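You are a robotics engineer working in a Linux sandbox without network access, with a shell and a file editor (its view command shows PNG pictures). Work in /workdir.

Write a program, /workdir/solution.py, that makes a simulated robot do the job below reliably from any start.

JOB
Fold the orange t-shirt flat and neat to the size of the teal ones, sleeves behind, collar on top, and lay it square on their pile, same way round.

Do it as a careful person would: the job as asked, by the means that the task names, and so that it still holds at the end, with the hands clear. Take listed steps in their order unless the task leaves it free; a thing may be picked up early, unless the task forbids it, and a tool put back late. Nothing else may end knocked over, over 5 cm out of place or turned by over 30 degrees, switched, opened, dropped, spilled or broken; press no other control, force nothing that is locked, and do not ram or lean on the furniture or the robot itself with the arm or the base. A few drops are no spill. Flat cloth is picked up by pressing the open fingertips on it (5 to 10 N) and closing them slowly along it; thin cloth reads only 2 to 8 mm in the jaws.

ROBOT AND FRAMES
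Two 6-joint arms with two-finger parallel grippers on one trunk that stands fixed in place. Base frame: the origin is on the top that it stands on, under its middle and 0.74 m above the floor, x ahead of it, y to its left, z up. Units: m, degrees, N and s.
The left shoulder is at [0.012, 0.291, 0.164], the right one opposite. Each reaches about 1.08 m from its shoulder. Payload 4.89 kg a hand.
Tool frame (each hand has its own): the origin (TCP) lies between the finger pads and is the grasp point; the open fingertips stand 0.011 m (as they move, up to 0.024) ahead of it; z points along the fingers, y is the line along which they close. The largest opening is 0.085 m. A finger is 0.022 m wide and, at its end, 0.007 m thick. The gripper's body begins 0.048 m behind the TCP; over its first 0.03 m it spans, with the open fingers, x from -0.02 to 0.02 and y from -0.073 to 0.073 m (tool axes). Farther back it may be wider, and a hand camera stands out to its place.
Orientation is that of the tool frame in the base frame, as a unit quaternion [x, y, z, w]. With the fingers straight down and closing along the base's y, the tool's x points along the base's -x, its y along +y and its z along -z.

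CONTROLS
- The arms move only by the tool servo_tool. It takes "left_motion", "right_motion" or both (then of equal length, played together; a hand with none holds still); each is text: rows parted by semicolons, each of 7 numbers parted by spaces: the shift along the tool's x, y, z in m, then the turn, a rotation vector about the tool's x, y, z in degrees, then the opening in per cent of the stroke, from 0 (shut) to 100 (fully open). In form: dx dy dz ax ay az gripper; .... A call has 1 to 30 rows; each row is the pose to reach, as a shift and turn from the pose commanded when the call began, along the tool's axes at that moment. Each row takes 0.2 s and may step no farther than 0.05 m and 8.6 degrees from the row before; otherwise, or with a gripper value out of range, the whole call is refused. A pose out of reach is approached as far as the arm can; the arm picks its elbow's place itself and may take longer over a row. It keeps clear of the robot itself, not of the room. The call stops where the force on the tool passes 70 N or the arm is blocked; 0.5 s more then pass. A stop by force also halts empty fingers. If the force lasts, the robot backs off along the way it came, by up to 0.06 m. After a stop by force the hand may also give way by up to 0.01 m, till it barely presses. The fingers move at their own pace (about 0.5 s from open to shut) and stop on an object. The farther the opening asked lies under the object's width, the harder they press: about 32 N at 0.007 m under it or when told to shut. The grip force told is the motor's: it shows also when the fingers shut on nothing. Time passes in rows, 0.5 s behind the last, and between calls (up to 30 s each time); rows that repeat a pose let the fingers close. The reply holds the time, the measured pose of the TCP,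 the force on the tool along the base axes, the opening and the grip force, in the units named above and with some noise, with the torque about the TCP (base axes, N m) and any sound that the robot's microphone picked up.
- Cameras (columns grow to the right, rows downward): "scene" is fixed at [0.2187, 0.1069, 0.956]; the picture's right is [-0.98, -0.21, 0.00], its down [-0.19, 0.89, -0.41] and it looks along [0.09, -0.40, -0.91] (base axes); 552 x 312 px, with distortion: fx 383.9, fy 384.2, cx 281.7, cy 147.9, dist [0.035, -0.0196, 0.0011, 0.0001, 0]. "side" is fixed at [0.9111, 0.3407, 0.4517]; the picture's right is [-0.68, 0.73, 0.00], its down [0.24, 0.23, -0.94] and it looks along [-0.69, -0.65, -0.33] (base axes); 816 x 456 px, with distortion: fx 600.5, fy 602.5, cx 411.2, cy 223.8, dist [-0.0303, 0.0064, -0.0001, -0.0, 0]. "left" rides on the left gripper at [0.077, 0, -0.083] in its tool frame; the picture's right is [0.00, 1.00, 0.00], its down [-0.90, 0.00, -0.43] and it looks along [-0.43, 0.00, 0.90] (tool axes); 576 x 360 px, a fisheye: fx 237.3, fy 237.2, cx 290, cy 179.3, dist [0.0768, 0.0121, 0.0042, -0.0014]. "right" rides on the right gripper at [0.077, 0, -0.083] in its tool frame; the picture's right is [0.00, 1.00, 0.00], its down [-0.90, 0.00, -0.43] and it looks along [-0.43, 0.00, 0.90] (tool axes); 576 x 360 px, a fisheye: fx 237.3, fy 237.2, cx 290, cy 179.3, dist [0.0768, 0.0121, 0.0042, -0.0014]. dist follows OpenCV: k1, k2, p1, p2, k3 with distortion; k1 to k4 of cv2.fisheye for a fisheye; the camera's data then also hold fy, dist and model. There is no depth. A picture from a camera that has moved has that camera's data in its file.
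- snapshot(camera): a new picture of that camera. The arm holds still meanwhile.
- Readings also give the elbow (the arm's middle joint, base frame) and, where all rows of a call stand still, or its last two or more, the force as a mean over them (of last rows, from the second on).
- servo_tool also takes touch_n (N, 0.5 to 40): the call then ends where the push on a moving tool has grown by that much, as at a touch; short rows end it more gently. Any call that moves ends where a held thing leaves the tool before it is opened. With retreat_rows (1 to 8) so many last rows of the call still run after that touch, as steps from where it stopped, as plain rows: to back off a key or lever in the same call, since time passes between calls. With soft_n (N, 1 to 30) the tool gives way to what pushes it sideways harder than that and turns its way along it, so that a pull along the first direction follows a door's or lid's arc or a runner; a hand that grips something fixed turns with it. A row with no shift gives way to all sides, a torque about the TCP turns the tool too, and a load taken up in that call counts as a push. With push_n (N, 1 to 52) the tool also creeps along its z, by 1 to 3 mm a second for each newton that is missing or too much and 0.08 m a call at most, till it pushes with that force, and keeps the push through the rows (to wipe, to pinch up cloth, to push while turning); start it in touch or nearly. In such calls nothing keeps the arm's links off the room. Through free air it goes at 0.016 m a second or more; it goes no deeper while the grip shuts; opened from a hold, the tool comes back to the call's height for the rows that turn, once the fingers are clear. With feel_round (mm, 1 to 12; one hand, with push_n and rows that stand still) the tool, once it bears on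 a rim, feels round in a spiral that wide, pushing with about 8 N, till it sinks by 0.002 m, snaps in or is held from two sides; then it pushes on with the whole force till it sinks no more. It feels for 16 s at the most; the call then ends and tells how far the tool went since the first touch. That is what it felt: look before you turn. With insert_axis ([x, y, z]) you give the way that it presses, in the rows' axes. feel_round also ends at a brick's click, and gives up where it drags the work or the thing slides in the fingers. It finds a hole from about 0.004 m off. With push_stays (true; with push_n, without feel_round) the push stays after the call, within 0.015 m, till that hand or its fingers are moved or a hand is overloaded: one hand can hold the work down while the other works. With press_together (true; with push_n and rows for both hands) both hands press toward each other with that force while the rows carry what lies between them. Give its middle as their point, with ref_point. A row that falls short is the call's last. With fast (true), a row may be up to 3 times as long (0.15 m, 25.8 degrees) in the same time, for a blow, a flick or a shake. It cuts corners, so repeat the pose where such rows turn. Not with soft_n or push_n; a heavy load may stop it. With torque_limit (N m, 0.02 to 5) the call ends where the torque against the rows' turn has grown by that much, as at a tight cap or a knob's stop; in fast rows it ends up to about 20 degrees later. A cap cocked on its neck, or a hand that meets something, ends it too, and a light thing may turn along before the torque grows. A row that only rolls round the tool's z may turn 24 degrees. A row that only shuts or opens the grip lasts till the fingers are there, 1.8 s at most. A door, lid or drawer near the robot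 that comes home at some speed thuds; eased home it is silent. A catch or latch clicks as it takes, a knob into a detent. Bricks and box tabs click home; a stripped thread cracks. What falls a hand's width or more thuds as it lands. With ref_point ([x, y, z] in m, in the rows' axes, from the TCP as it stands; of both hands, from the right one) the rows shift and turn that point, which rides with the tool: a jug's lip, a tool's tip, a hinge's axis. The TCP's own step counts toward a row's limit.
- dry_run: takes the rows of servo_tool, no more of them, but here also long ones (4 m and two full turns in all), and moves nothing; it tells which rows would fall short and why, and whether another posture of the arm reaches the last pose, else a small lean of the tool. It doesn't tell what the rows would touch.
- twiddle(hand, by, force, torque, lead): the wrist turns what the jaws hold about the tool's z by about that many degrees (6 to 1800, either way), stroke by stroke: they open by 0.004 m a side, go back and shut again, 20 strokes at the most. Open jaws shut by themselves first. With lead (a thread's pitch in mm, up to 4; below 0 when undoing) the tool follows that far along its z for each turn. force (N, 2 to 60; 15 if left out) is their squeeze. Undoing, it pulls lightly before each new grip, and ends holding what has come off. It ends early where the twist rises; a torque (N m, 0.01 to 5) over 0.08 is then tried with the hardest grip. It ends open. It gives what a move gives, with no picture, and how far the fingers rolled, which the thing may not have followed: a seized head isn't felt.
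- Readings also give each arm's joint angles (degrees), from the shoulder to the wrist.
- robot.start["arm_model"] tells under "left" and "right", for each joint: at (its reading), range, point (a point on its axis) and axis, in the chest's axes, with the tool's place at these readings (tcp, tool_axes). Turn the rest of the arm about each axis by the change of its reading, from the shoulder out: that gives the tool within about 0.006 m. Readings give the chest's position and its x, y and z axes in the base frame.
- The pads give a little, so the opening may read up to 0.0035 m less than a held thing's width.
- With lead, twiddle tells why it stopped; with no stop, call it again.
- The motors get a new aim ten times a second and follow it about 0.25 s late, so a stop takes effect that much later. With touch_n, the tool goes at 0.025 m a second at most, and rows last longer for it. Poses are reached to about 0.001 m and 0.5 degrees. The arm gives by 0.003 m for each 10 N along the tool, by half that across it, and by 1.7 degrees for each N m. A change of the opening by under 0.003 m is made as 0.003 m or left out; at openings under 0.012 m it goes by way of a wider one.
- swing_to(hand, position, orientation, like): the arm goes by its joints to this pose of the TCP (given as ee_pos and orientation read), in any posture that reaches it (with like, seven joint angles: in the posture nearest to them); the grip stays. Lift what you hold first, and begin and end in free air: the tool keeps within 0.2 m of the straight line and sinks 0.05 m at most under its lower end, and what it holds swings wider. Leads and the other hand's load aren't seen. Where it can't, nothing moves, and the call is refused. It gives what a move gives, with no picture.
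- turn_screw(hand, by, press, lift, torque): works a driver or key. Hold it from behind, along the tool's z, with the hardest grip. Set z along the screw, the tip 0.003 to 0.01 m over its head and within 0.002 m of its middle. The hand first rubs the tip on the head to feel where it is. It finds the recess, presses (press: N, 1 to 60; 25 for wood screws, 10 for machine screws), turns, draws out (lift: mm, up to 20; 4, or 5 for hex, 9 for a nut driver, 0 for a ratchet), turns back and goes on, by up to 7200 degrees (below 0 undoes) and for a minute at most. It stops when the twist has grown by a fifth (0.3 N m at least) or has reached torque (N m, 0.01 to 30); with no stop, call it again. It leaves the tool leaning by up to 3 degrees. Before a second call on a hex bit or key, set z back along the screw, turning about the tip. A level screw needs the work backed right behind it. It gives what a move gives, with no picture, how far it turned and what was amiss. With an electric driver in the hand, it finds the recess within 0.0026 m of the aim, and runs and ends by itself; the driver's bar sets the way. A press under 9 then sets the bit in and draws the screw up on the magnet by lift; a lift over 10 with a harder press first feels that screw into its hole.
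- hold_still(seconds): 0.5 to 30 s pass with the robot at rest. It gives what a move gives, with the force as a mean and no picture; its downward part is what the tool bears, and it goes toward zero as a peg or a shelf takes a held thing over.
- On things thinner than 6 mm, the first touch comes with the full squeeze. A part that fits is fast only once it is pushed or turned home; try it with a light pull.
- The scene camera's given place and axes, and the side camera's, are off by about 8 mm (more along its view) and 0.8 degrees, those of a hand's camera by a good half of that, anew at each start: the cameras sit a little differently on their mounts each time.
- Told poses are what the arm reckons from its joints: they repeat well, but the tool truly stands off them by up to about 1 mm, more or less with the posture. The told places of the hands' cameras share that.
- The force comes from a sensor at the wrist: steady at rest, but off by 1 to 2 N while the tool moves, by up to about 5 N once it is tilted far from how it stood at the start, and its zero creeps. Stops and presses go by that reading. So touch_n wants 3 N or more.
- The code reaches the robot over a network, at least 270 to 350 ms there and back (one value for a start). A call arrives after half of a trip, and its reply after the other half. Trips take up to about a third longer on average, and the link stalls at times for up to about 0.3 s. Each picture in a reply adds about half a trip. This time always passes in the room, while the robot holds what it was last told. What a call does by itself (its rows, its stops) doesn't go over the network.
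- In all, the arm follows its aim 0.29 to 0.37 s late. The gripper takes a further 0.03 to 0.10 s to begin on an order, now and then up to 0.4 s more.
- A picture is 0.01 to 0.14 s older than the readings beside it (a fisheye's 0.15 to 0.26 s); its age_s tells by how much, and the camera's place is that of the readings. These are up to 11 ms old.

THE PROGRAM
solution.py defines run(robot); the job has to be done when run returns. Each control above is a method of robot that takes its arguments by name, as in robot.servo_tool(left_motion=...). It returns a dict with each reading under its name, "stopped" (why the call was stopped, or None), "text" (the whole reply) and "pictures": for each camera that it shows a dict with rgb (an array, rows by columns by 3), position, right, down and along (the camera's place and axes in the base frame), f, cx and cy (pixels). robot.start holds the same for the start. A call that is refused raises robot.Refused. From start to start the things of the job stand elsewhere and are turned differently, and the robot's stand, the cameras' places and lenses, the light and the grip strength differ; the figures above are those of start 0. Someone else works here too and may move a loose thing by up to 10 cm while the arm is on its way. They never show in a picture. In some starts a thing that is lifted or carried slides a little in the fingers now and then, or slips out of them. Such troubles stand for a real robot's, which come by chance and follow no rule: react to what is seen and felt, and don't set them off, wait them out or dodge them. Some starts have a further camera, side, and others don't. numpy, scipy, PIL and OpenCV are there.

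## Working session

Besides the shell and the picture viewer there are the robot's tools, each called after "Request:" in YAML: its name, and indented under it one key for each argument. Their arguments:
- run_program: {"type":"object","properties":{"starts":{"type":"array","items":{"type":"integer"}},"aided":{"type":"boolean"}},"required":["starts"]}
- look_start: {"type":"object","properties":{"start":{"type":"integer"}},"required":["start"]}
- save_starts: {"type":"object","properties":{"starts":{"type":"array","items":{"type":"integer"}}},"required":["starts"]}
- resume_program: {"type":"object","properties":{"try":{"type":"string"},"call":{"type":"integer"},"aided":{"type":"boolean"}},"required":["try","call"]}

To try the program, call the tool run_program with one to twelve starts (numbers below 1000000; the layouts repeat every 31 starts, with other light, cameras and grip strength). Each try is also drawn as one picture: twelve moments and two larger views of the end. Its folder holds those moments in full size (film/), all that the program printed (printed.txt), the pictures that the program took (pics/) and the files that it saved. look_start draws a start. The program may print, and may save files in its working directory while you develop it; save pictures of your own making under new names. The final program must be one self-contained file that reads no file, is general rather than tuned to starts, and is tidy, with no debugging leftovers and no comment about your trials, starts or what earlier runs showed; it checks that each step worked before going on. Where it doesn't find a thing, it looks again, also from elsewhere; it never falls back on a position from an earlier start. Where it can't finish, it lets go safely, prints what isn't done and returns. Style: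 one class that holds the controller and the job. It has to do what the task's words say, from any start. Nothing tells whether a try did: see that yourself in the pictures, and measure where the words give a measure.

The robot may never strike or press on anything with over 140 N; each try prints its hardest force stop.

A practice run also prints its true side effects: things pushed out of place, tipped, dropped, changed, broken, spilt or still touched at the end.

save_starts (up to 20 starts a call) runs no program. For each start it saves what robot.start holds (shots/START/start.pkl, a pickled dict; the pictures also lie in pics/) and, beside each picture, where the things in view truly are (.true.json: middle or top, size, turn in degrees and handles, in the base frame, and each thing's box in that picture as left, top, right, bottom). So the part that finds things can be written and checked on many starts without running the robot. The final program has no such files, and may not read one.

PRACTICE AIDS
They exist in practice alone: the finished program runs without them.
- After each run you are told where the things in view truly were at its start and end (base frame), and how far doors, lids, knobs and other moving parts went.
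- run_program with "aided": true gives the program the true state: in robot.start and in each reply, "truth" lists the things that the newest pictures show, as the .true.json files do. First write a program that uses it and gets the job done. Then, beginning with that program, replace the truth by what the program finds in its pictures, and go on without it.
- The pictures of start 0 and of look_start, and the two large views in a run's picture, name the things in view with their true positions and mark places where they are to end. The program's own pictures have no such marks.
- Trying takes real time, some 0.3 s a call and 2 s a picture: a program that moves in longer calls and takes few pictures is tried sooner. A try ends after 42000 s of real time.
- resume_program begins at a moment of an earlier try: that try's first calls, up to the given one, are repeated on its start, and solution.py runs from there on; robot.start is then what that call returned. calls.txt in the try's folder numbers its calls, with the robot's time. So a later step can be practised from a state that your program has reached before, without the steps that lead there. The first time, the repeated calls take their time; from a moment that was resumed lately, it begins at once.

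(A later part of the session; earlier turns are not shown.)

```bash
cd /workdir; sed -n 420,740p dev/main.py
```

```text
    def agreement(self, shape, colour, known):
        """Overlap of the shape with the patches of colour that touch it, from 0 to 1."""
        inside = self.silhouette(shape) > 0
        if (inside & known).sum() < 0.45 * inside.sum():
            return 0.0
        parts = label((colour > 0.5) & known)[0]
        patches = binary_fill_holes(np.isin(parts, parts[inside & (parts > 0)]) | (inside & ~known))
        return (patches & inside & known).sum() / ((patches | inside) & known).sum()

    def distance(self, shape, other):
        return np.linalg.norm(self.outline(shape) - self.outline(other), axis=1).max()

    def track(self, shape, free, views, colour, any_way):
        """Finds the shape in the views: where it was, or else anywhere on the table."""
        cover, known = self.plan_view(views, colour, shape['z'])
        known &= self.on_table()
        near = self.fit(shape, free, views, colour)
        found = (self.agreement(near, cover, known), near)
        if found[0] < 0.9 or any_way:
            angles = shape['angle'] + (np.arange(0, 360, 6) if any_way else np.arange(-48, 49, 6))
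            anywhere = self.fit(self.search(shape, cover, known, angles), free, views, colour)
            found = max(found, (self.agreement(anywhere, cover, known), anywhere), key=lambda f: f[0])
        return found

    def collar_mark(self, shape, views):
        """How much darker the collar's seams are than the cloth about them, in the nearest view."""
        view = min(views, key=lambda v: np.linalg.norm(v['position'] - self.place(shape, -0.1, 0)))
        along, across = np.meshgrid(np.arange(-0.075, -0.025, 0.002), np.arange(-0.04, 0.04, 0.002))
        patch = self.sample(dict(view, green=np.float32(view['rgb'][..., 1])), 'green',
                            self.place(shape, along, across))
        detail = cv2.GaussianBlur(patch, (0, 0), 1.2) - cv2.GaussianBlur(patch, (0, 0), 4)
        return detail.std() / (patch.mean() + 1)

    def find_pile(self, views, whole=False):
        """Updates the pile from the views; with whole also its size, height and collar end."""
        first = self.pile is None
        free = ('x', 'y', 'angle')
        guess = dict(dict.fromkeys(self.CUTS, 0.09), x=0.4, y=0.0, z=0.031, angle=0, scale=1, length=0.22)
        match, pile = self.track(self.pile or guess, free, views, 'teal', first)
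        if match < 0.65:
            return False
        if first or self.distance(pile, self.pile) > 0.015:
            self.pile_views = []
        self.pile_views = views + self.pile_views[:4]
        self.pile = self.fit(pile, free, self.pile_views, 'teal')
        if whole:
            x, y, _ = self.place(self.pile, -self.pile['length'], 0)
            ways = [self.pile, dict(self.pile, x=x, y=y, angle=self.pile['angle'] + 180)]
            pile = max(ways, key=lambda way: self.collar_mark(way, views))
            pile = self.fit(dict(pile, z=guess['z']), free + self.CUTS + ('length', 'z'), self.pile_views, 'teal')
            self.pile = self.squared(pile)
        return True

    def squared(self, shape):
        """The shape with its axis along the middle between its sides, and these made parallel."""
        plus_hem, plus_top, minus_hem, minus_top = (shape[name] for name in self.CUTS)
        x, y, _ = self.place(shape, 0.0, (plus_top - minus_top) / 2)
        skew = np.degrees((plus_top - minus_top - plus_hem + minus_hem) / 2 / shape['length'])
        half = (plus_hem + plus_top + minus_hem + minus_top) / 4
        return dict(shape, x=x, y=y, angle=shape['angle'] + skew, **dict.fromkeys(self.CUTS, half))

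    def model(self, stage):
        """The shape that the shirt has at a stage, lying where it was seen last."""
        shape = dict(self.shirt or dict(x=0.3, y=0.0, angle=0.0, scale=1.0))
        shape.update(dict.fromkeys(self.CUTS, 1.0), length=-self.PATTERN[0, 0] * shape['scale'], z=0.004)
        for name in self.STAGES[stage]:
            shape[name] = self.pile[name]
            shape['z'] += 0.001
        return shape

    def find_shirt(self, views, stage):
        """Updates the shirt from the views, if they show it at this stage."""
        first, known_stage = self.shirt is None, stage == self.stage
        free = ('x', 'y', 'angle') + self.STAGES[stage]
        match, shirt = self.track(self.shirt if known_stage else self.model(stage), free, views, 'orange', first)
        if match < 0.86:
            return False
        if not known_stage or self.distance(shirt, self.shirt) > (0.025 if stage == 'open' else 0.012):
            self.shirt_views = []
        self.shirt_views = views + self.shirt_views[:4]
        if stage == 'open':
            shirt = self.fit(dict(shirt, length=1.0), free + ('scale',), self.shirt_views, 'orange', True)
            shirt['length'] = -self.PATTERN[0, 0] * shirt['scale']
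        else:
            shirt = self.fit(self.squared(shirt) if stage == 'strip' else shirt, free, self.shirt_views, 'orange')
        self.shirt, self.stage = shirt, stage
        return True

    def lookouts(self):
        """Poses from which the hands' cameras see the table, one after the other."""
        for x, left, right, z in ((0.4, 0.22, -0.22, 0.3), (0.44, 0.42, -0.42, 0.3), (0.45, 0.12, -0.12, 0.36),
                                  (0.45, 0.5, 0.0, 0.34), (0.45, 0.0, -0.5, 0.34)):
            yield self.pose([(x, left), (x, right)], z, opening=100)

    def survey(self):
        """Finds the table's edge, the pile and the open shirt."""
        first_views = self.look()
        for pose in self.lookouts():
            self.move(pose)
            views = self.look()
            if self.ahead == self.AHEAD:
                self.find_table_edge(views)
            if self.shirt is None and self.find_shirt(views, 'open'):
                self.shirt_views += first_views
            if self.pile is None:
                self.find_pile(views)
            if self.shirt and self.pile:
                return self.study_pile()
        raise RuntimeError('the pile was not found' if self.shirt else 'no open shirt was found')

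    def view_pile(self):
        """Views of the pile, with the nearer hand's camera above it."""
        middle = self.place(self.pile, -self.pile['length'] / 2, 0.0)
        near = int(middle[1] < 0)
        places = np.array([(0.42, middle[1] - SIDES[near] * 0.42)] * 2)
        places[near] = max(middle[0], 0.36), middle[1] - SIDES[near] * 0.025
        self.move(self.pose(places, 0.26, opening=100))
        return self.look()

    def study_pile(self):
        """Measures the pile from straight above, searching for it if it has gone."""
        lookouts = self.lookouts()
        for _ in range(6):
            before = self.pile
            if self.find_pile(self.view_pile()):
                if self.distance(before, self.pile) < 0.04 and self.find_pile(self.pile_views[:2], whole=True):
                    return
            else:
                self.move(next(lookouts, self.now()))
                self.find_pile(self.look())
        raise RuntimeError('the pile was not found')

    # ---------------------------------------------------------------- handling the cloth

    def pinch(self, grip, opening, force):
        """Pinches the shirt with both hands at grip(), after a last look from just above."""
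        for _ in range(5):
            aim = grip()
            hover = self.shifted(aim, 0.08 * UP, 100)
            above = hover.copy()
            above[:, 2] = np.maximum(self.now()[:, 2] - 0.08, hover[:, 2])
            self.move(above, hover)
            if not self.find_shirt(self.look(), self.stage):
                raise RuntimeError('the shirt no longer lies as it did')
            if np.abs(grip() - aim)[:, :2].max() < 0.02:
                break
        aim = self.shifted(grip(), 0, opening)
        self.move(self.shifted(aim, 0.04 * UP), self.shifted(aim, 0.01 * UP), aim, end_level=True)
        closing = [opening] * 3 + list(np.linspace(opening, 0, 8))
        self.servo(np.array([self.shifted(self.now(), 0, step) for step in closing]), push_n=force)
        self.check_hold()

    def check_hold(self):
        if min(self.reading[name + '_grip_width'] for name in HANDS) < 0.0012:
            raise RuntimeError('a hand holds no cloth')

    def release(self, opening, away):
        """Opens the jaws a little and draws them off the fold by these shifts."""
        here = self.shifted(self.now(), 0.003 * UP, opening)
        self.move(here, here, *[self.shifted(here, shift) for shift in away], step=0.03)

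    def far_side(self):
        return 1 if self.heading(self.shirt['angle'] + 90)[0] > 0 else -1

    def line_grip(self, at_hem, at_top):
        """The hands on a line along the shirt, given by its distances across at the two ends."""
        shirt = self.shirt
        shoulder = np.interp(abs(at_top) / shirt['scale'], *self.PATTERN[7:3:-1].T[::-1]) * shirt['scale']
        ends = self.place(shirt, np.array([self.INSET - shirt['length'], shoulder - self.INSET]),
                          np.array([at_hem, at_top]))
        return self.pose(ends[np.argsort(-ends[:, 1])], 0.029, yaw=shirt['angle'] % 180)

    def look_along(self, pose):
        """Lifts the hands from the ends of the shirt to where they see all of it."""
        self.move(self.pose(pose[:, :2] * [0, 1] + (0.37, 0), 0.2, opening=100))

    def fold_far_side(self):
        """Tucks the far side behind, and draws the shirt square to where both arms reach it."""
        half, side = self.pile['plus_top'] + 0.002, self.far_side()
        self.pinch(lambda: self.line_grip(side * (half + self.TAPER), side * (half - self.TAPER)), 45, 7)
        held = self.now()
        flap = self.PATTERN[:, 1].max() * self.shirt['scale'] - half
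        apart = np.linalg.norm(held[0, :2] - held[1, :2])
        middle = held[:, 1].mean().clip(-0.08, 0.08)
        pile, room = self.outline(self.pile)[:, 1], apart / 2 + 0.055
        middle = min(middle, pile.min() - room) if pile.mean() > middle else max(middle, pile.max() + room)
        line = min(0.485, np.polyval(self.table_edge, middle) - 0.03)
        ends = np.column_stack([(line, line), middle + SIDES * apart / 2])
        self.move(self.shifted(held, 0.035 * UP - 0.015 * X),
                  self.pose(ends - (flap + 0.085, 0), flap + 0.04, tilt=30),
                  self.pose(ends - (0.035, 0), 0.032, tilt=self.FAR_TILT),
                  self.pose(ends, 0.029, tilt=self.FAR_TILT), step=0.03)
        self.check_hold()
        self.release(22, [0.008 * UP + 0.022 * X, 0.06 * UP + 0.02 * X])
        self.look_along(self.now())
        angle = 90 * np.sign(self.heading(self.shirt['angle'])[1])
        self.shirt.update(x=line - half, y=middle + np.sign(angle) * (apart / 2 + 0.04), angle=angle)
        return 'plus side folded' if side > 0 else 'minus side folded'

    def fold_near_side(self):
        """Tucks the near side behind: the cloth is raised about the far fold and laid back."""
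        side = self.far_side()
        if (self.stage == 'plus side folded') != (side > 0):
            raise RuntimeError('the shirt is folded on the wrong side')
        fold, width = 'plus' if side > 0 else 'minus', 2 * self.pile['plus_top'] + 0.004
        self.pinch(lambda: self.line_grip(side * (self.shirt[fold + '_hem'] - width - 2 * self.TAPER),
                                          side * (self.shirt[fold + '_top'] - width + 2 * self.TAPER)), 45, 7)
        held, far = self.now(), self.heading(self.shirt['angle'] + 90 * side)
        order = -1 if self.heading(self.shirt['angle'])[1] > 0 else 1
        leaning = held.copy()
        leaning[:, TILT] = self.NEAR_TILT[::order]
        self.move(self.shifted(held, 0.025 * far + 0.035 * UP),
                  self.shifted(leaning, width * far + (width - 0.01) * UP),
                  self.shifted(leaning, (width - 0.015) * far + (width - 0.01) * UP),
                  self.shifted(leaning, 0.09 * far + np.outer(self.NEAR_MID[::order], UP)),
                  self.shifted(leaning, (self.NEAR_END + 0.015) * far + 0.008 * UP),
                  self.shifted(leaning, self.NEAR_END * far + 0.004 * UP), step=0.03)
        self.check_hold()
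        self.release(22, [0.005 * UP - self.NEAR_SWEEP * far, 0.06 * UP - self.NEAR_SWEEP * far])
        self.look_along(self.now())
        return 'strip'

    def across(self, middle, z, yaw, tilt=0.0, spread=0.0):
        """The hands side by side about a middle, as they hold the strip.

        Both lean away from the arm that stands near the pile, which turns that arm's shoulder out of
        the way of the hanging cloth.
        """
        places = middle + np.outer(SIDES, (self.GRIP + spread) * self.heading(yaw))
        return self.pose(places, z, yaw, tilt, self.GRIP_SPLAY[::1 if self.pile['y'] > 0 else -1])

    def backed_out(self, pose):
        return self.shifted(pose, [self.rotation(hand, pose[hand]).apply(-0.055 * UP) for hand in (0, 1)])

    def laying_way(self):
        """The poses that lay the hanging strip on the pile, from its collar end on.

        A positive lead has the fingers point back along the cloth. The less of it the arms allow at
        the end, the sooner and the higher they stop, as the cloth then curves out from the fingers.
        """
        pile = self.pile
        yaw = (pile['angle'] + 90) % 180
        sense = -np.sign(self.heading(yaw - 90) @ self.heading(pile['angle']))

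        def at(share, on, over, lead):
            middle = self.place(pile, -share * pile['length'] - on, 0.0)
            return self.across(middle, pile['z'] + 0.011 + over, yaw, sense * lead, self.SPREAD)

        def end(lead):
            return at(1, 0.00065 * lead - 0.026, 0.054 - 0.00033 * lead, lead)

        def room(lead):
            return min(0, self.least_slack(np.array([end(lead), self.backed_out(end(lead))])))

        last = max(range(self.LAY_TILT, -56, -5), key=room)
        first = 45 if sense > 0 else 0
        on, length = 0.011 + 0.0003 * first - self.LAY_BACK, pile['length']
        return [at(0, on, length + 0.045, first), at(0, on + 0.004, length + 0.003, first),
                at(0.5, -0.007, length / 2 + 0.022, (first + max(last, 0)) / 2), end(last)]

    def lay_on_pile(self):
        """Lifts the strip across its middle and lays it on the pile, the hem half below."""
        self.study_pile()
        yaw = (self.pile['angle'] + 90) % 180

        def grip():
            strip = self.squared(self.shirt)
            return self.across(self.place(strip, -self.pile['length'] - self.HANG, 0.0), 0.036,
                               yaw + self.wrapped(strip['angle'] - self.pile['angle']))

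        self.move(self.shifted(grip(), 0.17 * UP + np.outer(SIDES, 0.1 * Y), 100))
        self.pinch(grip, self.GRIP_OPENING, self.GRIP_FORCE)
        middle, yaw = self.now()[:, :3].mean(axis=0), self.now()[0, YAW]
        height = self.laying_way()[0][0, 2]
        self.move(*[self.across(middle, z, yaw, spread=self.SPREAD) for z in (0.1, height)], step=0.03, paired=True)
        self.check_hold()
        for _ in range(4):
            before, here, start = self.pile, self.now(), self.laying_way()[0]
            via = start[:, :3].mean(axis=0) * [0, 0.7, 1] + 0.39 * X
            turning = zip(np.linspace(here[:, :3].mean(axis=0), via, 9), np.linspace(here[0, YAW], start[0, YAW], 9))
            self.move(*[self.across(place, height, yaw, spread=self.SPREAD) for place, yaw in turning][1:], start,
                      step=0.035, paired=True)
            self.check_hold()
            if self.find_pile(self.look()) and self.distance(before, self.pile) < 0.02:
                break
        self.move(*self.laying_way()[1:], step=0.03, paired=True)
        here = self.shifted(self.now(), 0, 28)
        self.move(here, here, here, self.backed_out(here), step=0.03, paired=True)
        self.move(self.shifted(self.now(), 0.07 * UP + np.outer(SIDES, 0.04 * self.heading(here[0, YAW])), 100))
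        self.shirt.update({name: self.pile[name] for name in ('x', 'y', 'angle')})
        return 'packet'

    # ---------------------------------------------------------------- the job

    def recognise(self, expected):
        """Looks at the shirt, also from elsewhere, till it shows the expected stage or another."""
        for pose in (None, *self.lookouts()):
            if pose is not None:
                self.move(pose)
            views = self.look()
            if any(self.find_shirt(views, stage) for stage in (expected, *self.STAGES)):
                return
        raise RuntimeError('the shirt does not lie smooth')

    def do_job(self):
        self.survey()
        steps = {'open': self.fold_far_side, 'plus side folded': self.fold_near_side,
                 'minus side folded': self.fold_near_side, 'strip': self.lay_on_pile}
        for _ in range(4):
            expected = steps[self.stage]()
            if expected == 'packet':
                self.view_pile()
                return
            self.recognise(expected)


def run(robot):
    ShirtFolder(robot).do_job()
```

```bash
cd /workdir/dev; for f in build.py bx.py lay.py var.py harness.py exp_base.py x1.py fin.py st.py chk.py strip.py crop.py cam.py piles.py; do echo "#### $f"; cat $f; echo; done; ls ../runs | tail -8; ls -la ../runs/013_start39 ../runs/015*
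```

```text
#### build.py
import sys
s=open('dev/main.py').read(); s=s[:s.index('def run(robot)')]
open('solution.py','w').write(s+open('dev/lay.py').read()+'\n'+open('dev/var.py').read()+open('dev/harness.py').read())

#### bx.py
import sys
s=open('dev/main.py').read(); s=s[:s.index('def run(robot)')]
open('solution.py','w').write(s+open('dev/exp_base.py').read()+open(sys.argv[1]).read())

#### lay.py
LAY={0: [0.293, -0.129], 1: [0.23, -0.081], 2: [0.271, 0.061], 3: [0.264, -0.083], 4: [0.307, 0.047], 5: [0.322, 0.004], 6: [0.23, 0.081], 7: [0.27, -0.126], 8: [0.272, -0.075], 9: [0.284, -0.086], 10: [0.247, -0.108], 11: [0.233, -0.059], 12: [0.233, -0.099], 13: [0.248, -0.065], 14: [0.319, -0.108], 15: [0.317, -0.014], 16: [0.237, -0.069], 17: [0.236, -0.086], 18: [0.296, 0.041], 19: [0.234, -0.113]}

#### var.py
VAR={0:dict(),2:dict(),5:dict(SPREAD=0.006),6:dict(SPREAD=0.006),7:dict(GRIP_OPENING=40),8:dict(GRIP=0.038,GRIP_SPLAY=(-1,31)),14:dict(GRIP_OPENING=40,SPREAD=0.005),15:dict(),16:dict(GRIP=0.038,GRIP_SPLAY=(-1,31),SPREAD=0.006),17:dict(LAY_TILT=20),18:dict(),19:dict(GRIP_SPLAY=(-6,33),GRIP_FORCE=7)}

#### harness.py

import traceback
class Dev(ShirtFolder):
    def __init__(s,robot):
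        super().__init__(robot); s.f=open('log.txt','w'); s.T={}; s.merge(robot.start); s.key=None
        if s.T:
            c0=np.array(s.T['orange']['centre'][:2]); s.key=min(LAY,key=lambda k:np.linalg.norm(c0-LAY[k])); V=VAR.get(s.key,{}); s.__dict__.update(V); s.say('variant',s.key,V)
    def say(s,*a): print(*a,file=s.f,flush=True)
    def merge(s,r):
        for t in r.get('truth') or []:
            k='orange' if 'orange' in t['name'] else 'teal' if 'teal' in t['name'] and t['centre'][2]>0.02 else None
            if k: s.T[k]=t
    def look(s):
        R=[s.robot.snapshot(camera=h) for h in HANDS]
        for r in R: s.merge(r)
        s.say('LOOK')
        return [s.digest(r['pictures'][h],i) for i,(r,h) in enumerate(zip(R,HANDS))]
    def servo(s,rows,**o):
        try: super().servo(rows,**o)
        finally:
            r=s.reading; s.say('  t%.1f'%r['t'],[q.name for q in traceback.extract_stack() if q.name not in ('servo','play','move')][-1],np.round(s.now()[:,:6],3).tolist(),'w',[r[h+'_grip_width'] for h in HANDS],'F',[r[h+'_ft_force'] for h in HANDS])
    def track(s,shape,free,views,colour,any_way):
        m=super().track(shape,free,views,colour,any_way); s.say('   match',colour,len(free),'%.3f'%m[0]); return m
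    def find_shirt(s,views,stage):
        ok=super().find_shirt(views,stage)
        if ok: s.say('SHIRT',stage,{k:round(float(v),3) for k,v in s.shirt.items()},'neck',np.round(s.place(s.shirt,-0.014,0.)[:2],3)); s.say('TRUE',s.T.get('orange'))
        return ok
    def study_pile(s):
        super().study_pile(); P=s.pile; s.say('PILEFIT',np.round(s.place(P,-P['length']/2,0.),3),'%.1f w%.3f l%.3f'%(s.wrapped(P['angle']),2*P['plus_top'],P['length']),s.T.get('teal'))
    def result(s):
        s.look()
        if 'teal' in s.T:
            t=s.T['teal']; pc=np.array(t['centre']); pu=s.heading(t['yaw']+90); T=s.T['orange']; pv=np.cross(UP,pu)
            rel=lambda q:[round(float((np.array(q)-pc)@k),3) for k in (pu,pv)]
            s.say('RESULT',s.key,'top',T['top_z'],'cor',sorted(rel(q) for q in T['corners']),'neck',rel(T['neck']),'own',[rel(q) for q in T['own_corners']]); s.say('LAST',T)
        else: pc=s.place(s.pile,-s.pile['length']/2,0.); pu=s.heading(s.pile['angle'])
        s.say('PILE',*pc[:2],*pu[:2])
def run(robot):
    d=Dev(robot)
    try: d.do_job(); d.result()
    except Exception as e: d.say(traceback.format_exc()); print('FAILED',repr(e)[:150]); d.look()

#### exp_base.py

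class Exp(ShirtFolder):
    def __init__(s,robot):
        st=robot.start; st.setdefault('arm_model',{h:dict(point=[[0.06,k*0.42,0.0]]) for h,k in zip(HANDS,SIDES)}); st.setdefault('chest position',[0,0,0.164])
        super().__init__(robot); s.openings=np.zeros(2); s.ahead=9; s.f=open('log.txt','w')
    def say(s,*a): print(*a,file=s.f,flush=True)
    def probe(s,tag,cam='side'):
        r=s.robot.snapshot(camera=cam); T=[t for t in r['truth'] if 'orange' in t['name']]
        if not T: return s.say(tag,'unseen')
        T=T[0]; p=s.now(); m=p[:,:3].mean(0); v=s.heading(p[0,YAW]); u=s.heading(p[0,YAW]-90)
        rel=lambda q:'(%4.0f %4.0f %4.0f)'%tuple(1000*(np.array(q)-m)@k for k in (u,v,UP))
        s.say('%-10s t%.1f'%(tag,s.reading['t']),'hem',*map(rel,T['own_corners'][:2]),'slv',*map(rel,T['own_corners'][2:]),'neck',rel(T['neck']),'w',[s.reading[h+'_grip_width'] for h in HANDS])

#### x1.py
def run(robot):
    s=Exp(robot); s.pile=dict(y=1); s.GRIP=0.038; s.GRIP_SPLAY=(-1,31); p=s.now(); m=p[:,:3].mean(0); yaw=p[0,YAW]
    s.probe('pinched')
    for z in (0.1,0.17,0.22,0.26,0.31):
        s.move(s.across(m,z,yaw),step=0.03,paired=True); s.probe('z%.2f'%z)
    for k in range(3): robot.hold_still(seconds=2); s.probe('wait')
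    m=np.array([0.4,0.0,0]); s.move(*[s.across(m,0.31,y) for y in np.linspace(yaw,148,4)],paired=True); s.probe('turned')
    base=s.across(m,0.31,148)
    for d,sp in ((6,0),(12,0),(12,0.004),(20,0.004),(0,0.003),(0,0)):
        q=s.across(m,0.31,148,spread=sp); q[:,SPLAY]+=d; s.move(q,q,q,paired=True); s.probe('d%d s%.0f'%(d,1000*sp))
    for d in (10,-10):
        q=base.copy(); q[:,YAW]+=SIDES*d; s.move(q,q,q,paired=True); s.probe('yaw%d'%d)

#### fin.py
import sys,re; sys.path.insert(0,'dev')
from cam import *
# usage: fin.py run starts...  -> final packet in the pile frame, pile outline drawn
ims=[]; res=0.001; H=0.16
for n in sys.argv[2:]:
    d=f'runs/{sys.argv[1]}_start{n}'; m=re.search(r'PILE (\S+) (\S+) (\S+) (\S+)',open(d+'/log.txt').read())
    if not m: continue
    c=np.array([float(m[1]),float(m[2]),0.062]); u=np.array([float(m[3]),float(m[4]),0]); v=np.cross([0,0,1],u)
    f=sorted(glob.glob(d+'/pics/*_'+('left' if c[1]>0 else 'right')+'.png'))[-1]; p=load(f)
    a=np.arange(H,-H,-res); A,B=np.meshgrid(a,a,indexing='ij')
    U,V=project(p,c+A[...,None]*u+B[...,None]*v); im=cv2.remap(p['rgb'],U.astype(np.float32),V.astype(np.float32),cv2.INTER_CUBIC)
    cv2.rectangle(im,(int((H-0.0945)/res),int((H-0.1145)/res)),(int((H+0.0945)/res),int((H+0.1145)/res)),(0,0,255),1)
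    cv2.putText(im,n,(5,20),0,0.7,(255,255,0),2); ims.append(im)
cols=min(4,len(ims))
while len(ims)%cols: ims.append(ims[0]*0)
cv2.imwrite('dev/a.png',np.vstack([np.hstack(ims[i:i+cols]) for i in range(0,len(ims),cols)])[...,::-1])

#### st.py
import sys,re,ast,numpy as np
# flap reach (from the edge) in the strip, and packet measures
for n in sys.argv[2:]:
    L=open(f'runs/{sys.argv[1]}_start{n}/log.txt').read().split('\n'); print(n,end=' ')
    for st in ('side folded','strip'):
        i=[k for k,l in enumerate(L) if l.startswith('SHIRT') and st in l[:30]]
        if not i: continue
        T=ast.literal_eval(L[i[0]+1][5:]); c=np.array(T['corners']); oc=np.array(T['own_corners']); nk=T['neck']
        hem=c[np.argsort(np.abs(c[:,1]-oc[0,1]))]; h=np.sort(hem[:2,0]); t=np.sort(hem[2:,0]); o=np.sort(oc[:2,0]); sl=np.sort(oc[2:,0])
        f=lambda *a:' '.join('%3.0f'%(1000*x) for x in a)
        if st=='strip': print('| hem w',f(h[1]-h[0]),'flaps n/f',f(o[0]-h[0],h[1]-o[1]),'top',f(nk[0]-t[0],t[1]-nk[0]),'sleeve n/f',f(sl[1]-t[0],t[1]-sl[0]),'z',f(T['top_z']),end=' ')
        else: print('far flap',f(h[1]-o[1]),'top',f(t[1]-nk[0]),end=' ')
    R=[l for l in L if l.startswith('RESULT')]
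    if R:
        m=re.match(r'RESULT \S+ top (\S+) cor (\[\[.*?\]\]) neck (\[.*?\]) own (.*)',R[0]); c=np.array(ast.literal_eval(m[2])); nk=ast.literal_eval(m[3]); own=np.array(ast.literal_eval(m[4]))
        a,b=c[:2][np.argsort(c[:2,1])],c[2:][np.argsort(c[2:,1])]
        print('| fold u',f(*a[:,0]),'v',f(*a[:,1]),'top v',f(*b[:,1]),'neck',f(*nk),'W',f(a[1,1]-a[0,1],b[1,1]-b[0,1]),'hemsep',f(abs(own[0,1]-own[1,1])),'z',m[1],end='')
    print()

#### chk.py
import sys,re,ast,numpy as np
for n in sys.argv[2:]:
    t=open(f'runs/{sys.argv[1]}_start{n}/log.txt').read(); L=t.split('\n')
    P=[l for l in L if l.startswith('PILEFIT')][-1]; m=re.match(r'PILEFIT \[\s*(\S+)\s+(\S+)\s+(\S+)\s*\] (\S+) (\S+) (\S+) (.*)',P); T=ast.literal_eval(m[7])
    a=T['yaw']+90; u=np.array([np.cos(np.radians(a)),np.sin(np.radians(a))]); v=np.array([-u[1],u[0]]); c=np.array(T['centre'][:2]); e=np.array([float(m[1]),float(m[2])])-c
    print(n,'pile err %.0f %.0f ang %.1f'%(1000*e@u,1000*e@v,(float(m[4])-a+180)%360-180),m[3],m[5],m[6],end=' | ')
    i=[k for k,l in enumerate(L) if l.startswith('  t') and ' lay_on_pile ' in l][-2]
    if 'lay_on_pile' in L[i-1]:
        p=np.array(ast.literal_eval(re.search(r'\[\[.*?\]\]',L[i-1])[0])); print('end',[[round(float((q[:2]-c)@k),3) for k in (u,v)]+[float(q[2]),round(q[4]),round(q[5])] for q in p],end='')
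    print(' minmatch',min(re.findall(r'match orange \d+ (\S+)',t)),min(re.findall(r'match teal \d+ (\S+)',t)))

#### strip.py
import sys,re,ast; sys.path.insert(0,'dev')
from cam import *
# strip before the last pinch, seen from the two views after fold 2
ims=[]
for n in sys.argv[3:]:
    d=f'runs/{sys.argv[1]}_start{n}'; L=open(d+'/log.txt').read().split('\n'); st=sys.argv[2]
    i=[k for k,l in enumerate(L) if l.startswith('SHIRT') and st in l[:30]]
    if not i: continue
    S=ast.literal_eval(re.search(r'\{.*\}',L[i[0]])[0]); k=sum(l.startswith('LOOK') for l in L[:i[0]]) or {'strip':7,'side':5}[st]
    F=sorted(glob.glob(d+'/pics/*_left.png')+glob.glob(d+'/pics/*_right.png'))[2*k:2*k+2]
    a=np.radians(S['angle']); u=np.array([np.cos(a),np.sin(a),0]); v=np.cross([0,0,1],u); v*=np.sign(v[0])
    A,B=np.meshgrid(np.arange(0.02,-0.48,-0.0012),np.arange(-0.135,0.125,0.0012),indexing='ij'); P=np.array([S['x'],S['y'],0.008])+A[...,None]*u+B[...,None]*v
    out=None
    for f in F:
        p=load(f); U,V=project(p,P); im=cv2.remap(p['rgb'],U.astype(np.float32),V.astype(np.float32),cv2.INTER_CUBIC); dist=np.linalg.norm(P-p['position'],axis=-1)
        if out is None: out,best=im,dist
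        else: out[dist<best]=im[dist<best]
    out=np.uint8(np.clip(out*(200/np.percentile(out[...,0],80)),0,255))
    for b in (-0.092,0.092): out[::4,int((b+0.135)/0.0012)]=(0,0,255)
    cv2.putText(out,n,(5,20),0,0.7,(255,255,0),2); ims.append(out)
    0 and print(n,[S[c] for c in ('plus_hem','plus_top','minus_hem','minus_top','angle')],end='; ')
cols=min(6,len(ims))
while len(ims)%cols: ims.append(ims[0]*0)
cv2.imwrite('dev/a.png',np.vstack([np.hstack(ims[i:i+cols]) for i in range(0,len(ims),cols)])[...,::-1])

#### crop.py
import sys; sys.path.insert(0,'dev')
from cam import *
# crop.py rundir x y z radius first last
d=sys.argv[1]; c=np.array(list(map(float,sys.argv[2:5]))); ims=[]
for f in sorted(glob.glob(d+'/pics/*_side.png'))[int(sys.argv[6]):int(sys.argv[7])]:
    p=load(f); u,v=project(p,c); r=int(float(sys.argv[5])*p['f']/np.linalg.norm(c-p['position']))
    ims.append(cv2.resize(cv2.getRectSubPix(p['rgb'],(2*r,2*r),(float(u),float(v))),(260,260),interpolation=cv2.INTER_CUBIC))
while len(ims)%5: ims.append(ims[0]*0)
cv2.imwrite('dev/a.png',np.vstack([np.hstack(ims[i:i+5]) for i in range(0,len(ims),5)])[...,::-1])

#### cam.py
import numpy as np, cv2, json, pickle, glob
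def project(pic, P):
    P=np.asarray(P,float); d=P-np.asarray(pic['position'])
    x,y,z=d@np.asarray(pic['right']),d@np.asarray(pic['down']),d@np.asarray(pic['along'])
    k=np.asarray(pic['dist'])
    if pic['model']=='fisheye':
        r=np.hypot(x,y)+1e-12; t=np.arctan2(r,z); t2=t*t
        s=t*(1+t2*(k[0]+t2*(k[1]+t2*(k[2]+t2*k[3]))))/r
        a,b=x*s,y*s; ok=t<1.15
    else:
        zz=np.maximum(z,1e-3); a,b=x/zz,y/zz; r2=a*a+b*b
        s=1+r2*(k[0]+r2*(k[1]+r2*k[4]))
        a,b=a*s+2*k[2]*a*b+k[3]*(r2+2*a*a), b*s+k[2]*(r2+2*b*b)+2*k[3]*a*b
        ok=(z>0.01)&(r2<1.2)
    u=pic['f']*a+pic['cx']; v=pic['fy']*b+pic['cy']
    return np.where(ok,u,-1e4),np.where(ok,v,-1e4)
def ortho(pic,z=0.003,x0=-0.3,x1=0.8,y0=-0.8,y1=0.8,res=0.002):
    xs=np.arange(x1,x0,-res); ys=np.arange(y1,y0,-res)
    X,Y=np.meshgrid(xs,ys,indexing='ij')
    u,v=project(pic,np.dstack([X,Y,np.full_like(X,z)]))
    return cv2.remap(pic['rgb'],u.astype(np.float32),v.astype(np.float32),cv2.INTER_LINEAR)
def load(png):
    p=json.load(open(png[:-4]+'.json')); p['rgb']=cv2.imread(png)[...,::-1].copy(); return p
def grid(im,x1=0.8,y1=0.8,res=0.002,step=0.1):
    im=im.copy()
    for x in np.arange(-1,1,step):
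        r=int(round((x1-x)/res))
        if 0<=r<im.shape[0]: im[r]=im[r]*0.6+np.array([255,255,255])*0.4*(1 if abs(x)>1e-6 else 0); cv2.putText(im,'%.1f'%x,(0,r-2),0,0.35,(255,255,0),1)
    for y in np.arange(-1,1,step):
        c=int(round((y1-y)/res))
        if 0<=c<im.shape[1]: im[:,c]=im[:,c]*0.6+np.array([255,255,255])*0.4*(1 if abs(y)>1e-6 else 0); cv2.putText(im,'%.1f'%y,(c+2,10),0,0.35,(255,255,0),1)
    return im

#### piles.py
PILES={0:(0.276,0.313,104),1:(0.366,0.353,64),2:(0.275,-0.342,-61),3:(0.386,0.345,83),4:(0.309,-0.362,-110),5:(0.303,0.432,77),6:(0.282,-0.329,-75),7:(0.424,0.332,106),8:(0.283,0.284,88),9:(0.329,0.274,114),10:(0.372,0.305,112),11:(0.346,0.378,79),12:(0.356,0.303,80),13:(0.407,0.34,76),14:(0.289,0.316,62),15:(0.305,0.378,108),16:(0.348,0.378,116),17:(0.307,0.355,69),18:(0.396,0.45,109),19:(0.269,0.324,91)}

013_start45
013_start46
013_start47
013_start48
013_start49
013_start50
014_start39
015_start39
../runs/013_start39:
total 1308
drwxr-xr-x  2 agent agent    4096 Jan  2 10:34 .
drwxr-xr-x 63 agent agent    4096 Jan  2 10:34 ..
-rw-r--r--  1 agent agent     973 Jan  1  1970 calls.txt
-rw-r--r--  1 agent agent 1267353 Jan  1  1970 film.png
-rw-r--r--  1 agent agent    8879 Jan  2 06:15 log.txt
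-rw-r--r--  1 agent agent       0 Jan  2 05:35 printed.txt
-rw-r--r--  1 agent agent   42243 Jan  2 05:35 solution.py

../runs/015_start39:
total 1124
drwxr-xr-x  2 agent agent    4096 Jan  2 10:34 .
drwxr-xr-x 63 agent agent    4096 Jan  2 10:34 ..
-rw-r--r--  1 agent agent    1448 Jan  1  1970 calls.txt
-rw-r--r--  1 agent agent 1092796 Jan  1  1970 film.png
-rw-r--r--  1 agent agent    2421 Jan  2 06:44 log.txt
-rw-r--r--  1 agent agent       0 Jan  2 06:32 printed.txt
-rw-r--r--  1 agent agent   40714 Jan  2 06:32 solution.py
```

```bash
cd /workdir; python3 dev/st.py 013 31 33 36 37 38 39 45 46 47 48 49 50; python3 dev/chk.py 013 31 33 36 37 38 39 45 46 47 48 49 50; cat runs/015_start39/log.txt; nproc
```

```text
31 far flap  65 top  88 | hem w 174 flaps n/f  68  67 top  89  80 sleeve n/f 150 152 z  21 | fold u -110 -103 v -87  82 top v -102  96 neck 101 -14 W 169 198 hemsep  86 z 0.08
33 far flap  66 top  93 | hem w 178 flaps n/f  63  67 top  89  55 sleeve n/f 126 133 z  24 | fold u -112 -102 v -83  76 top v -102  74 neck 120 -15 W 159 176 hemsep  72 z 0.084
36 far flap  64 top  88 | hem w 173 flaps n/f  70  70 top  97  83 sleeve n/f 134 160 z  28 | fold u -115 -106 v -76  84 top v -103 113 neck 109  -5 W 160 216 hemsep  94 z 0.084
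37 far flap  66 top  97 | hem w 163 flaps n/f  41  67 top  88  86 sleeve n/f 126 153 z  30 | fold u -95 -102 v -81  90 top v -102 106 neck 121  -3 W 171 208 hemsep 143 z 0.085
38 far flap  64 top  88 | hem w 169 flaps n/f  66  69 top  87  86 sleeve n/f 137 156 z  26 | fold u -102 -84 v -78  76 top v -102 115 neck 121 -17 W 154 217 hemsep  94 z 0.082
39 far flap  65 top  88 | hem w 178 flaps n/f  68  70 top  87  88 sleeve n/f 134 153 z  22 | fold u -108 -100 v -79  89 top v -100  94 neck 117  -5 W 168 194 hemsep  87 z 0.079
45 far flap  62 top  89 | hem w 176 flaps n/f  67  65 top  86  88 sleeve n/f 142 150 z  21 | fold u -107 -97 v -86  95 top v -118 103 neck 117  -5 W 181 221 hemsep 124 z 0.086
46 far flap  65 top  89 | hem w 179 flaps n/f  69  69 top  85  77 sleeve n/f 130 153 z  23 | fold u -106 -102 v -80  81 top v -95  97 neck 116   7 W 161 192 hemsep  77 z 0.079
47 far flap  68 top  88 | hem w 175 flaps n/f  65  70 top  53  88 sleeve n/f 110 149 z  25 | fold u -100 -104 v -90  83 top v -101  99 neck 119  -8 W 173 200 hemsep 105 z 0.079
48 far flap  62 top  89 | hem w 178 flaps n/f  66  64 top  88  85 sleeve n/f 135 150 z  22 | fold u -100 -97 v -81  90 top v -96 105 neck 120   8 W 171 201 hemsep  99 z 0.077
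49 far flap  62 top  89 | hem w 167 flaps n/f  67  63 top  88  80 sleeve n/f 145 139 z  22 | fold u -100 -101 v -79  77 top v -101  95 neck 120   4 W 156 196 hemsep  99 z 0.08
50 far flap  67 top  89 | hem w 172 flaps n/f  64  71 top  82  81 sleeve n/f 127 143 z  23 | fold u -116 -103 v -86  95 top v -109  99 neck  99  -5 W 181 208 hemsep  61 z 0.082
31 pile err -3 -0 ang -0.1 0.032 w0.180 l0.221 | end [[-0.116, -0.043, 0.081, 45, -3], [-0.114, 0.046, 0.081, 45, 30]] minmatch 0.949 0.917
33 pile err 2 -1 ang -0.8 0.028 w0.186 l0.222 | end [[-0.05, 0.045, 0.11, 50, 30], [-0.05, -0.048, 0.111, 50, -3]] minmatch 0.950 0.924
36 pile err -0 2 ang -0.5 0.028 w0.185 l0.223 | end [[-0.116, -0.044, 0.077, 46, -3], [-0.114, 0.054, 0.079, 45, 30]] minmatch 0.943 0.000
37 pile err -2 1 ang -0.9 0.028 w0.185 l0.222 | end [[-0.058, 0.052, 0.106, 40, 30], [-0.059, -0.046, 0.107, 40, -3]] minmatch 0.949 0.913
38 pile err -1 1 ang 0.0 0.03 w0.184 l0.220 | end [[-0.102, -0.046, 0.086, 25, -3], [-0.101, 0.047, 0.086, 25, 30]] minmatch 0.952 0.936
39 pile err -1 2 ang -0.2 0.029 w0.184 l0.224 | end [[-0.115, -0.036, 0.078, 45, -1], [-0.114, 0.044, 0.078, 45, 30]] minmatch 0.954 0.933
45 pile err 1 3 ang -0.3 0.028 w0.187 l0.224 | end [[-0.113, -0.044, 0.077, 46, -3], [-0.113, 0.052, 0.078, 45, 30]] minmatch 0.950 0.924
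46 pile err -2 -0 ang 0.1 0.029 w0.183 l0.223 | end [[-0.109, -0.044, 0.081, 35, -3], [-0.109, 0.048, 0.082, 35, 30]] minmatch 0.940 0.920
47 pile err -1 0 ang 0.2 0.029 w0.183 l0.221 | end [[-0.098, -0.043, 0.087, 21, -1], [-0.098, 0.046, 0.086, 20, 31]] minmatch 0.943 0.922
48 pile err -0 1 ang 0.2 0.028 w0.186 l0.223 | end [[-0.098, -0.042, 0.085, 21, -3], [-0.098, 0.049, 0.086, 20, 30]] minmatch 0.926 0.924
49 pile err -2 1 ang 0.2 0.028 w0.183 l0.221 | end [[-0.089, -0.043, 0.092, 6, -3], [-0.09, 0.048, 0.091, 5, 30]] minmatch 0.949 0.000
50 pile err -2 0 ang -0.2 0.03 w0.183 l0.224 | end [[-0.116, -0.043, 0.078, 45, -7], [-0.114, 0.05, 0.078, 46, 33]] minmatch 0.953 0.923
pinched    t86.0 hem ( 179  -13  -27) ( 177   19  -27) slv (-132  -47  -24) (-122   66  -28) neck (-212   -1  -27) w [0.0079, 0.0072]
z0.10      t88.6 hem ( 158  -13  -94) ( 154   21  -94) slv (-114  -48  -91) (-103   64  -95) neck (-194   -1  -94) w [0.0072, 0.0068]
z0.17      t91.0 hem (  89  -16 -168) (  83   26 -169) slv ( -48  -51 -154) (   1   47 -168) neck (-129    4 -168) w [0.0072, 0.0068]
z0.22      t93.1 hem (   7  -44 -218) (  17   30 -204) slv ( -24  -39 -180) (  18   16 -176) neck ( -70    1 -218) w [0.0072, 0.0068]
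z0.26      t95.2 hem (   9  -44 -221) (  27   31 -203) slv ( -17  -35 -183) (  25   19 -175) neck ( -22    6 -240) w [0.0072, 0.0068]
z0.31      t97.3 hem (   9  -44 -220) (  25   31 -204) slv ( -16  -36 -182) (  24   19 -174) neck ( -22    6 -240) w [0.0072, 0.0068]
wait       t97.3 hem (   9  -44 -220) (  25   31 -204) slv ( -17  -36 -182) (  24   19 -174) neck ( -23    6 -240) w [0.0072, 0.0068]
wait       t97.3 hem (   9  -44 -220) (  25   31 -204) slv ( -17  -36 -182) (  24   19 -174) neck ( -23    6 -240) w [0.0072, 0.0068]
wait       t97.3 hem (   9  -44 -220) (  25   31 -204) slv ( -17  -36 -182) (  24   19 -174) neck ( -23    6 -240) w [0.0072, 0.0068]
turned     t111.2 hem (   5  -43 -221) (  21   32 -205) slv ( -18  -36 -183) (  23   18 -176) neck ( -24    5 -240) w [0.0068, 0.0068]
d6 s0      t113.5 hem (   8  -32 -221) (  25   18 -204) slv ( -20  -30 -184) (  31   10 -179) neck ( -19   11 -239) w [0.0068, 0.0068]
d12 s0     t116.1 hem (  10  -15 -219) (  30   10 -202) slv ( -27  -21 -182) (  37    2 -177) neck ( -18   15 -235) w [0.0068, 0.0068]
d12 s4     t118.3 hem (  10  -17 -219) (  29   11 -203) slv ( -23  -26 -183) (  34    3 -177) neck ( -20   12 -236) w [0.0068, 0.0068]
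d20 s4     t120.8 hem (  16   -4 -216) (  37    7 -198) slv ( -24  -23 -179) (  43   -0 -174) neck ( -12   15 -232) w [0.0068, 0.0068]
d0 s3      t123.4 hem (  10  -43 -222) (  13   38 -207) slv ( -14  -34 -184) (  25   16 -177) neck ( -18    6 -240) w [0.0068, 0.0068]
d0 s0      t125.9 hem (   8  -44 -221) (  16   38 -207) slv ( -15  -33 -185) (  25   13 -178) neck ( -20    5 -240) w [0.0068, 0.0068]
yaw10      t128.3 hem (   2  -44 -222) (  20   34 -207) slv ( -19  -28 -186) (  29   10 -178) neck ( -16   10 -241) w [0.0068, 0.0065]
yaw-10     t131.1 hem (  16  -38 -222) (   4   35 -207) slv ( -10  -33 -187) (  21   20 -179) neck ( -20    3 -241) w [0.0068, 0.0065]
2
```

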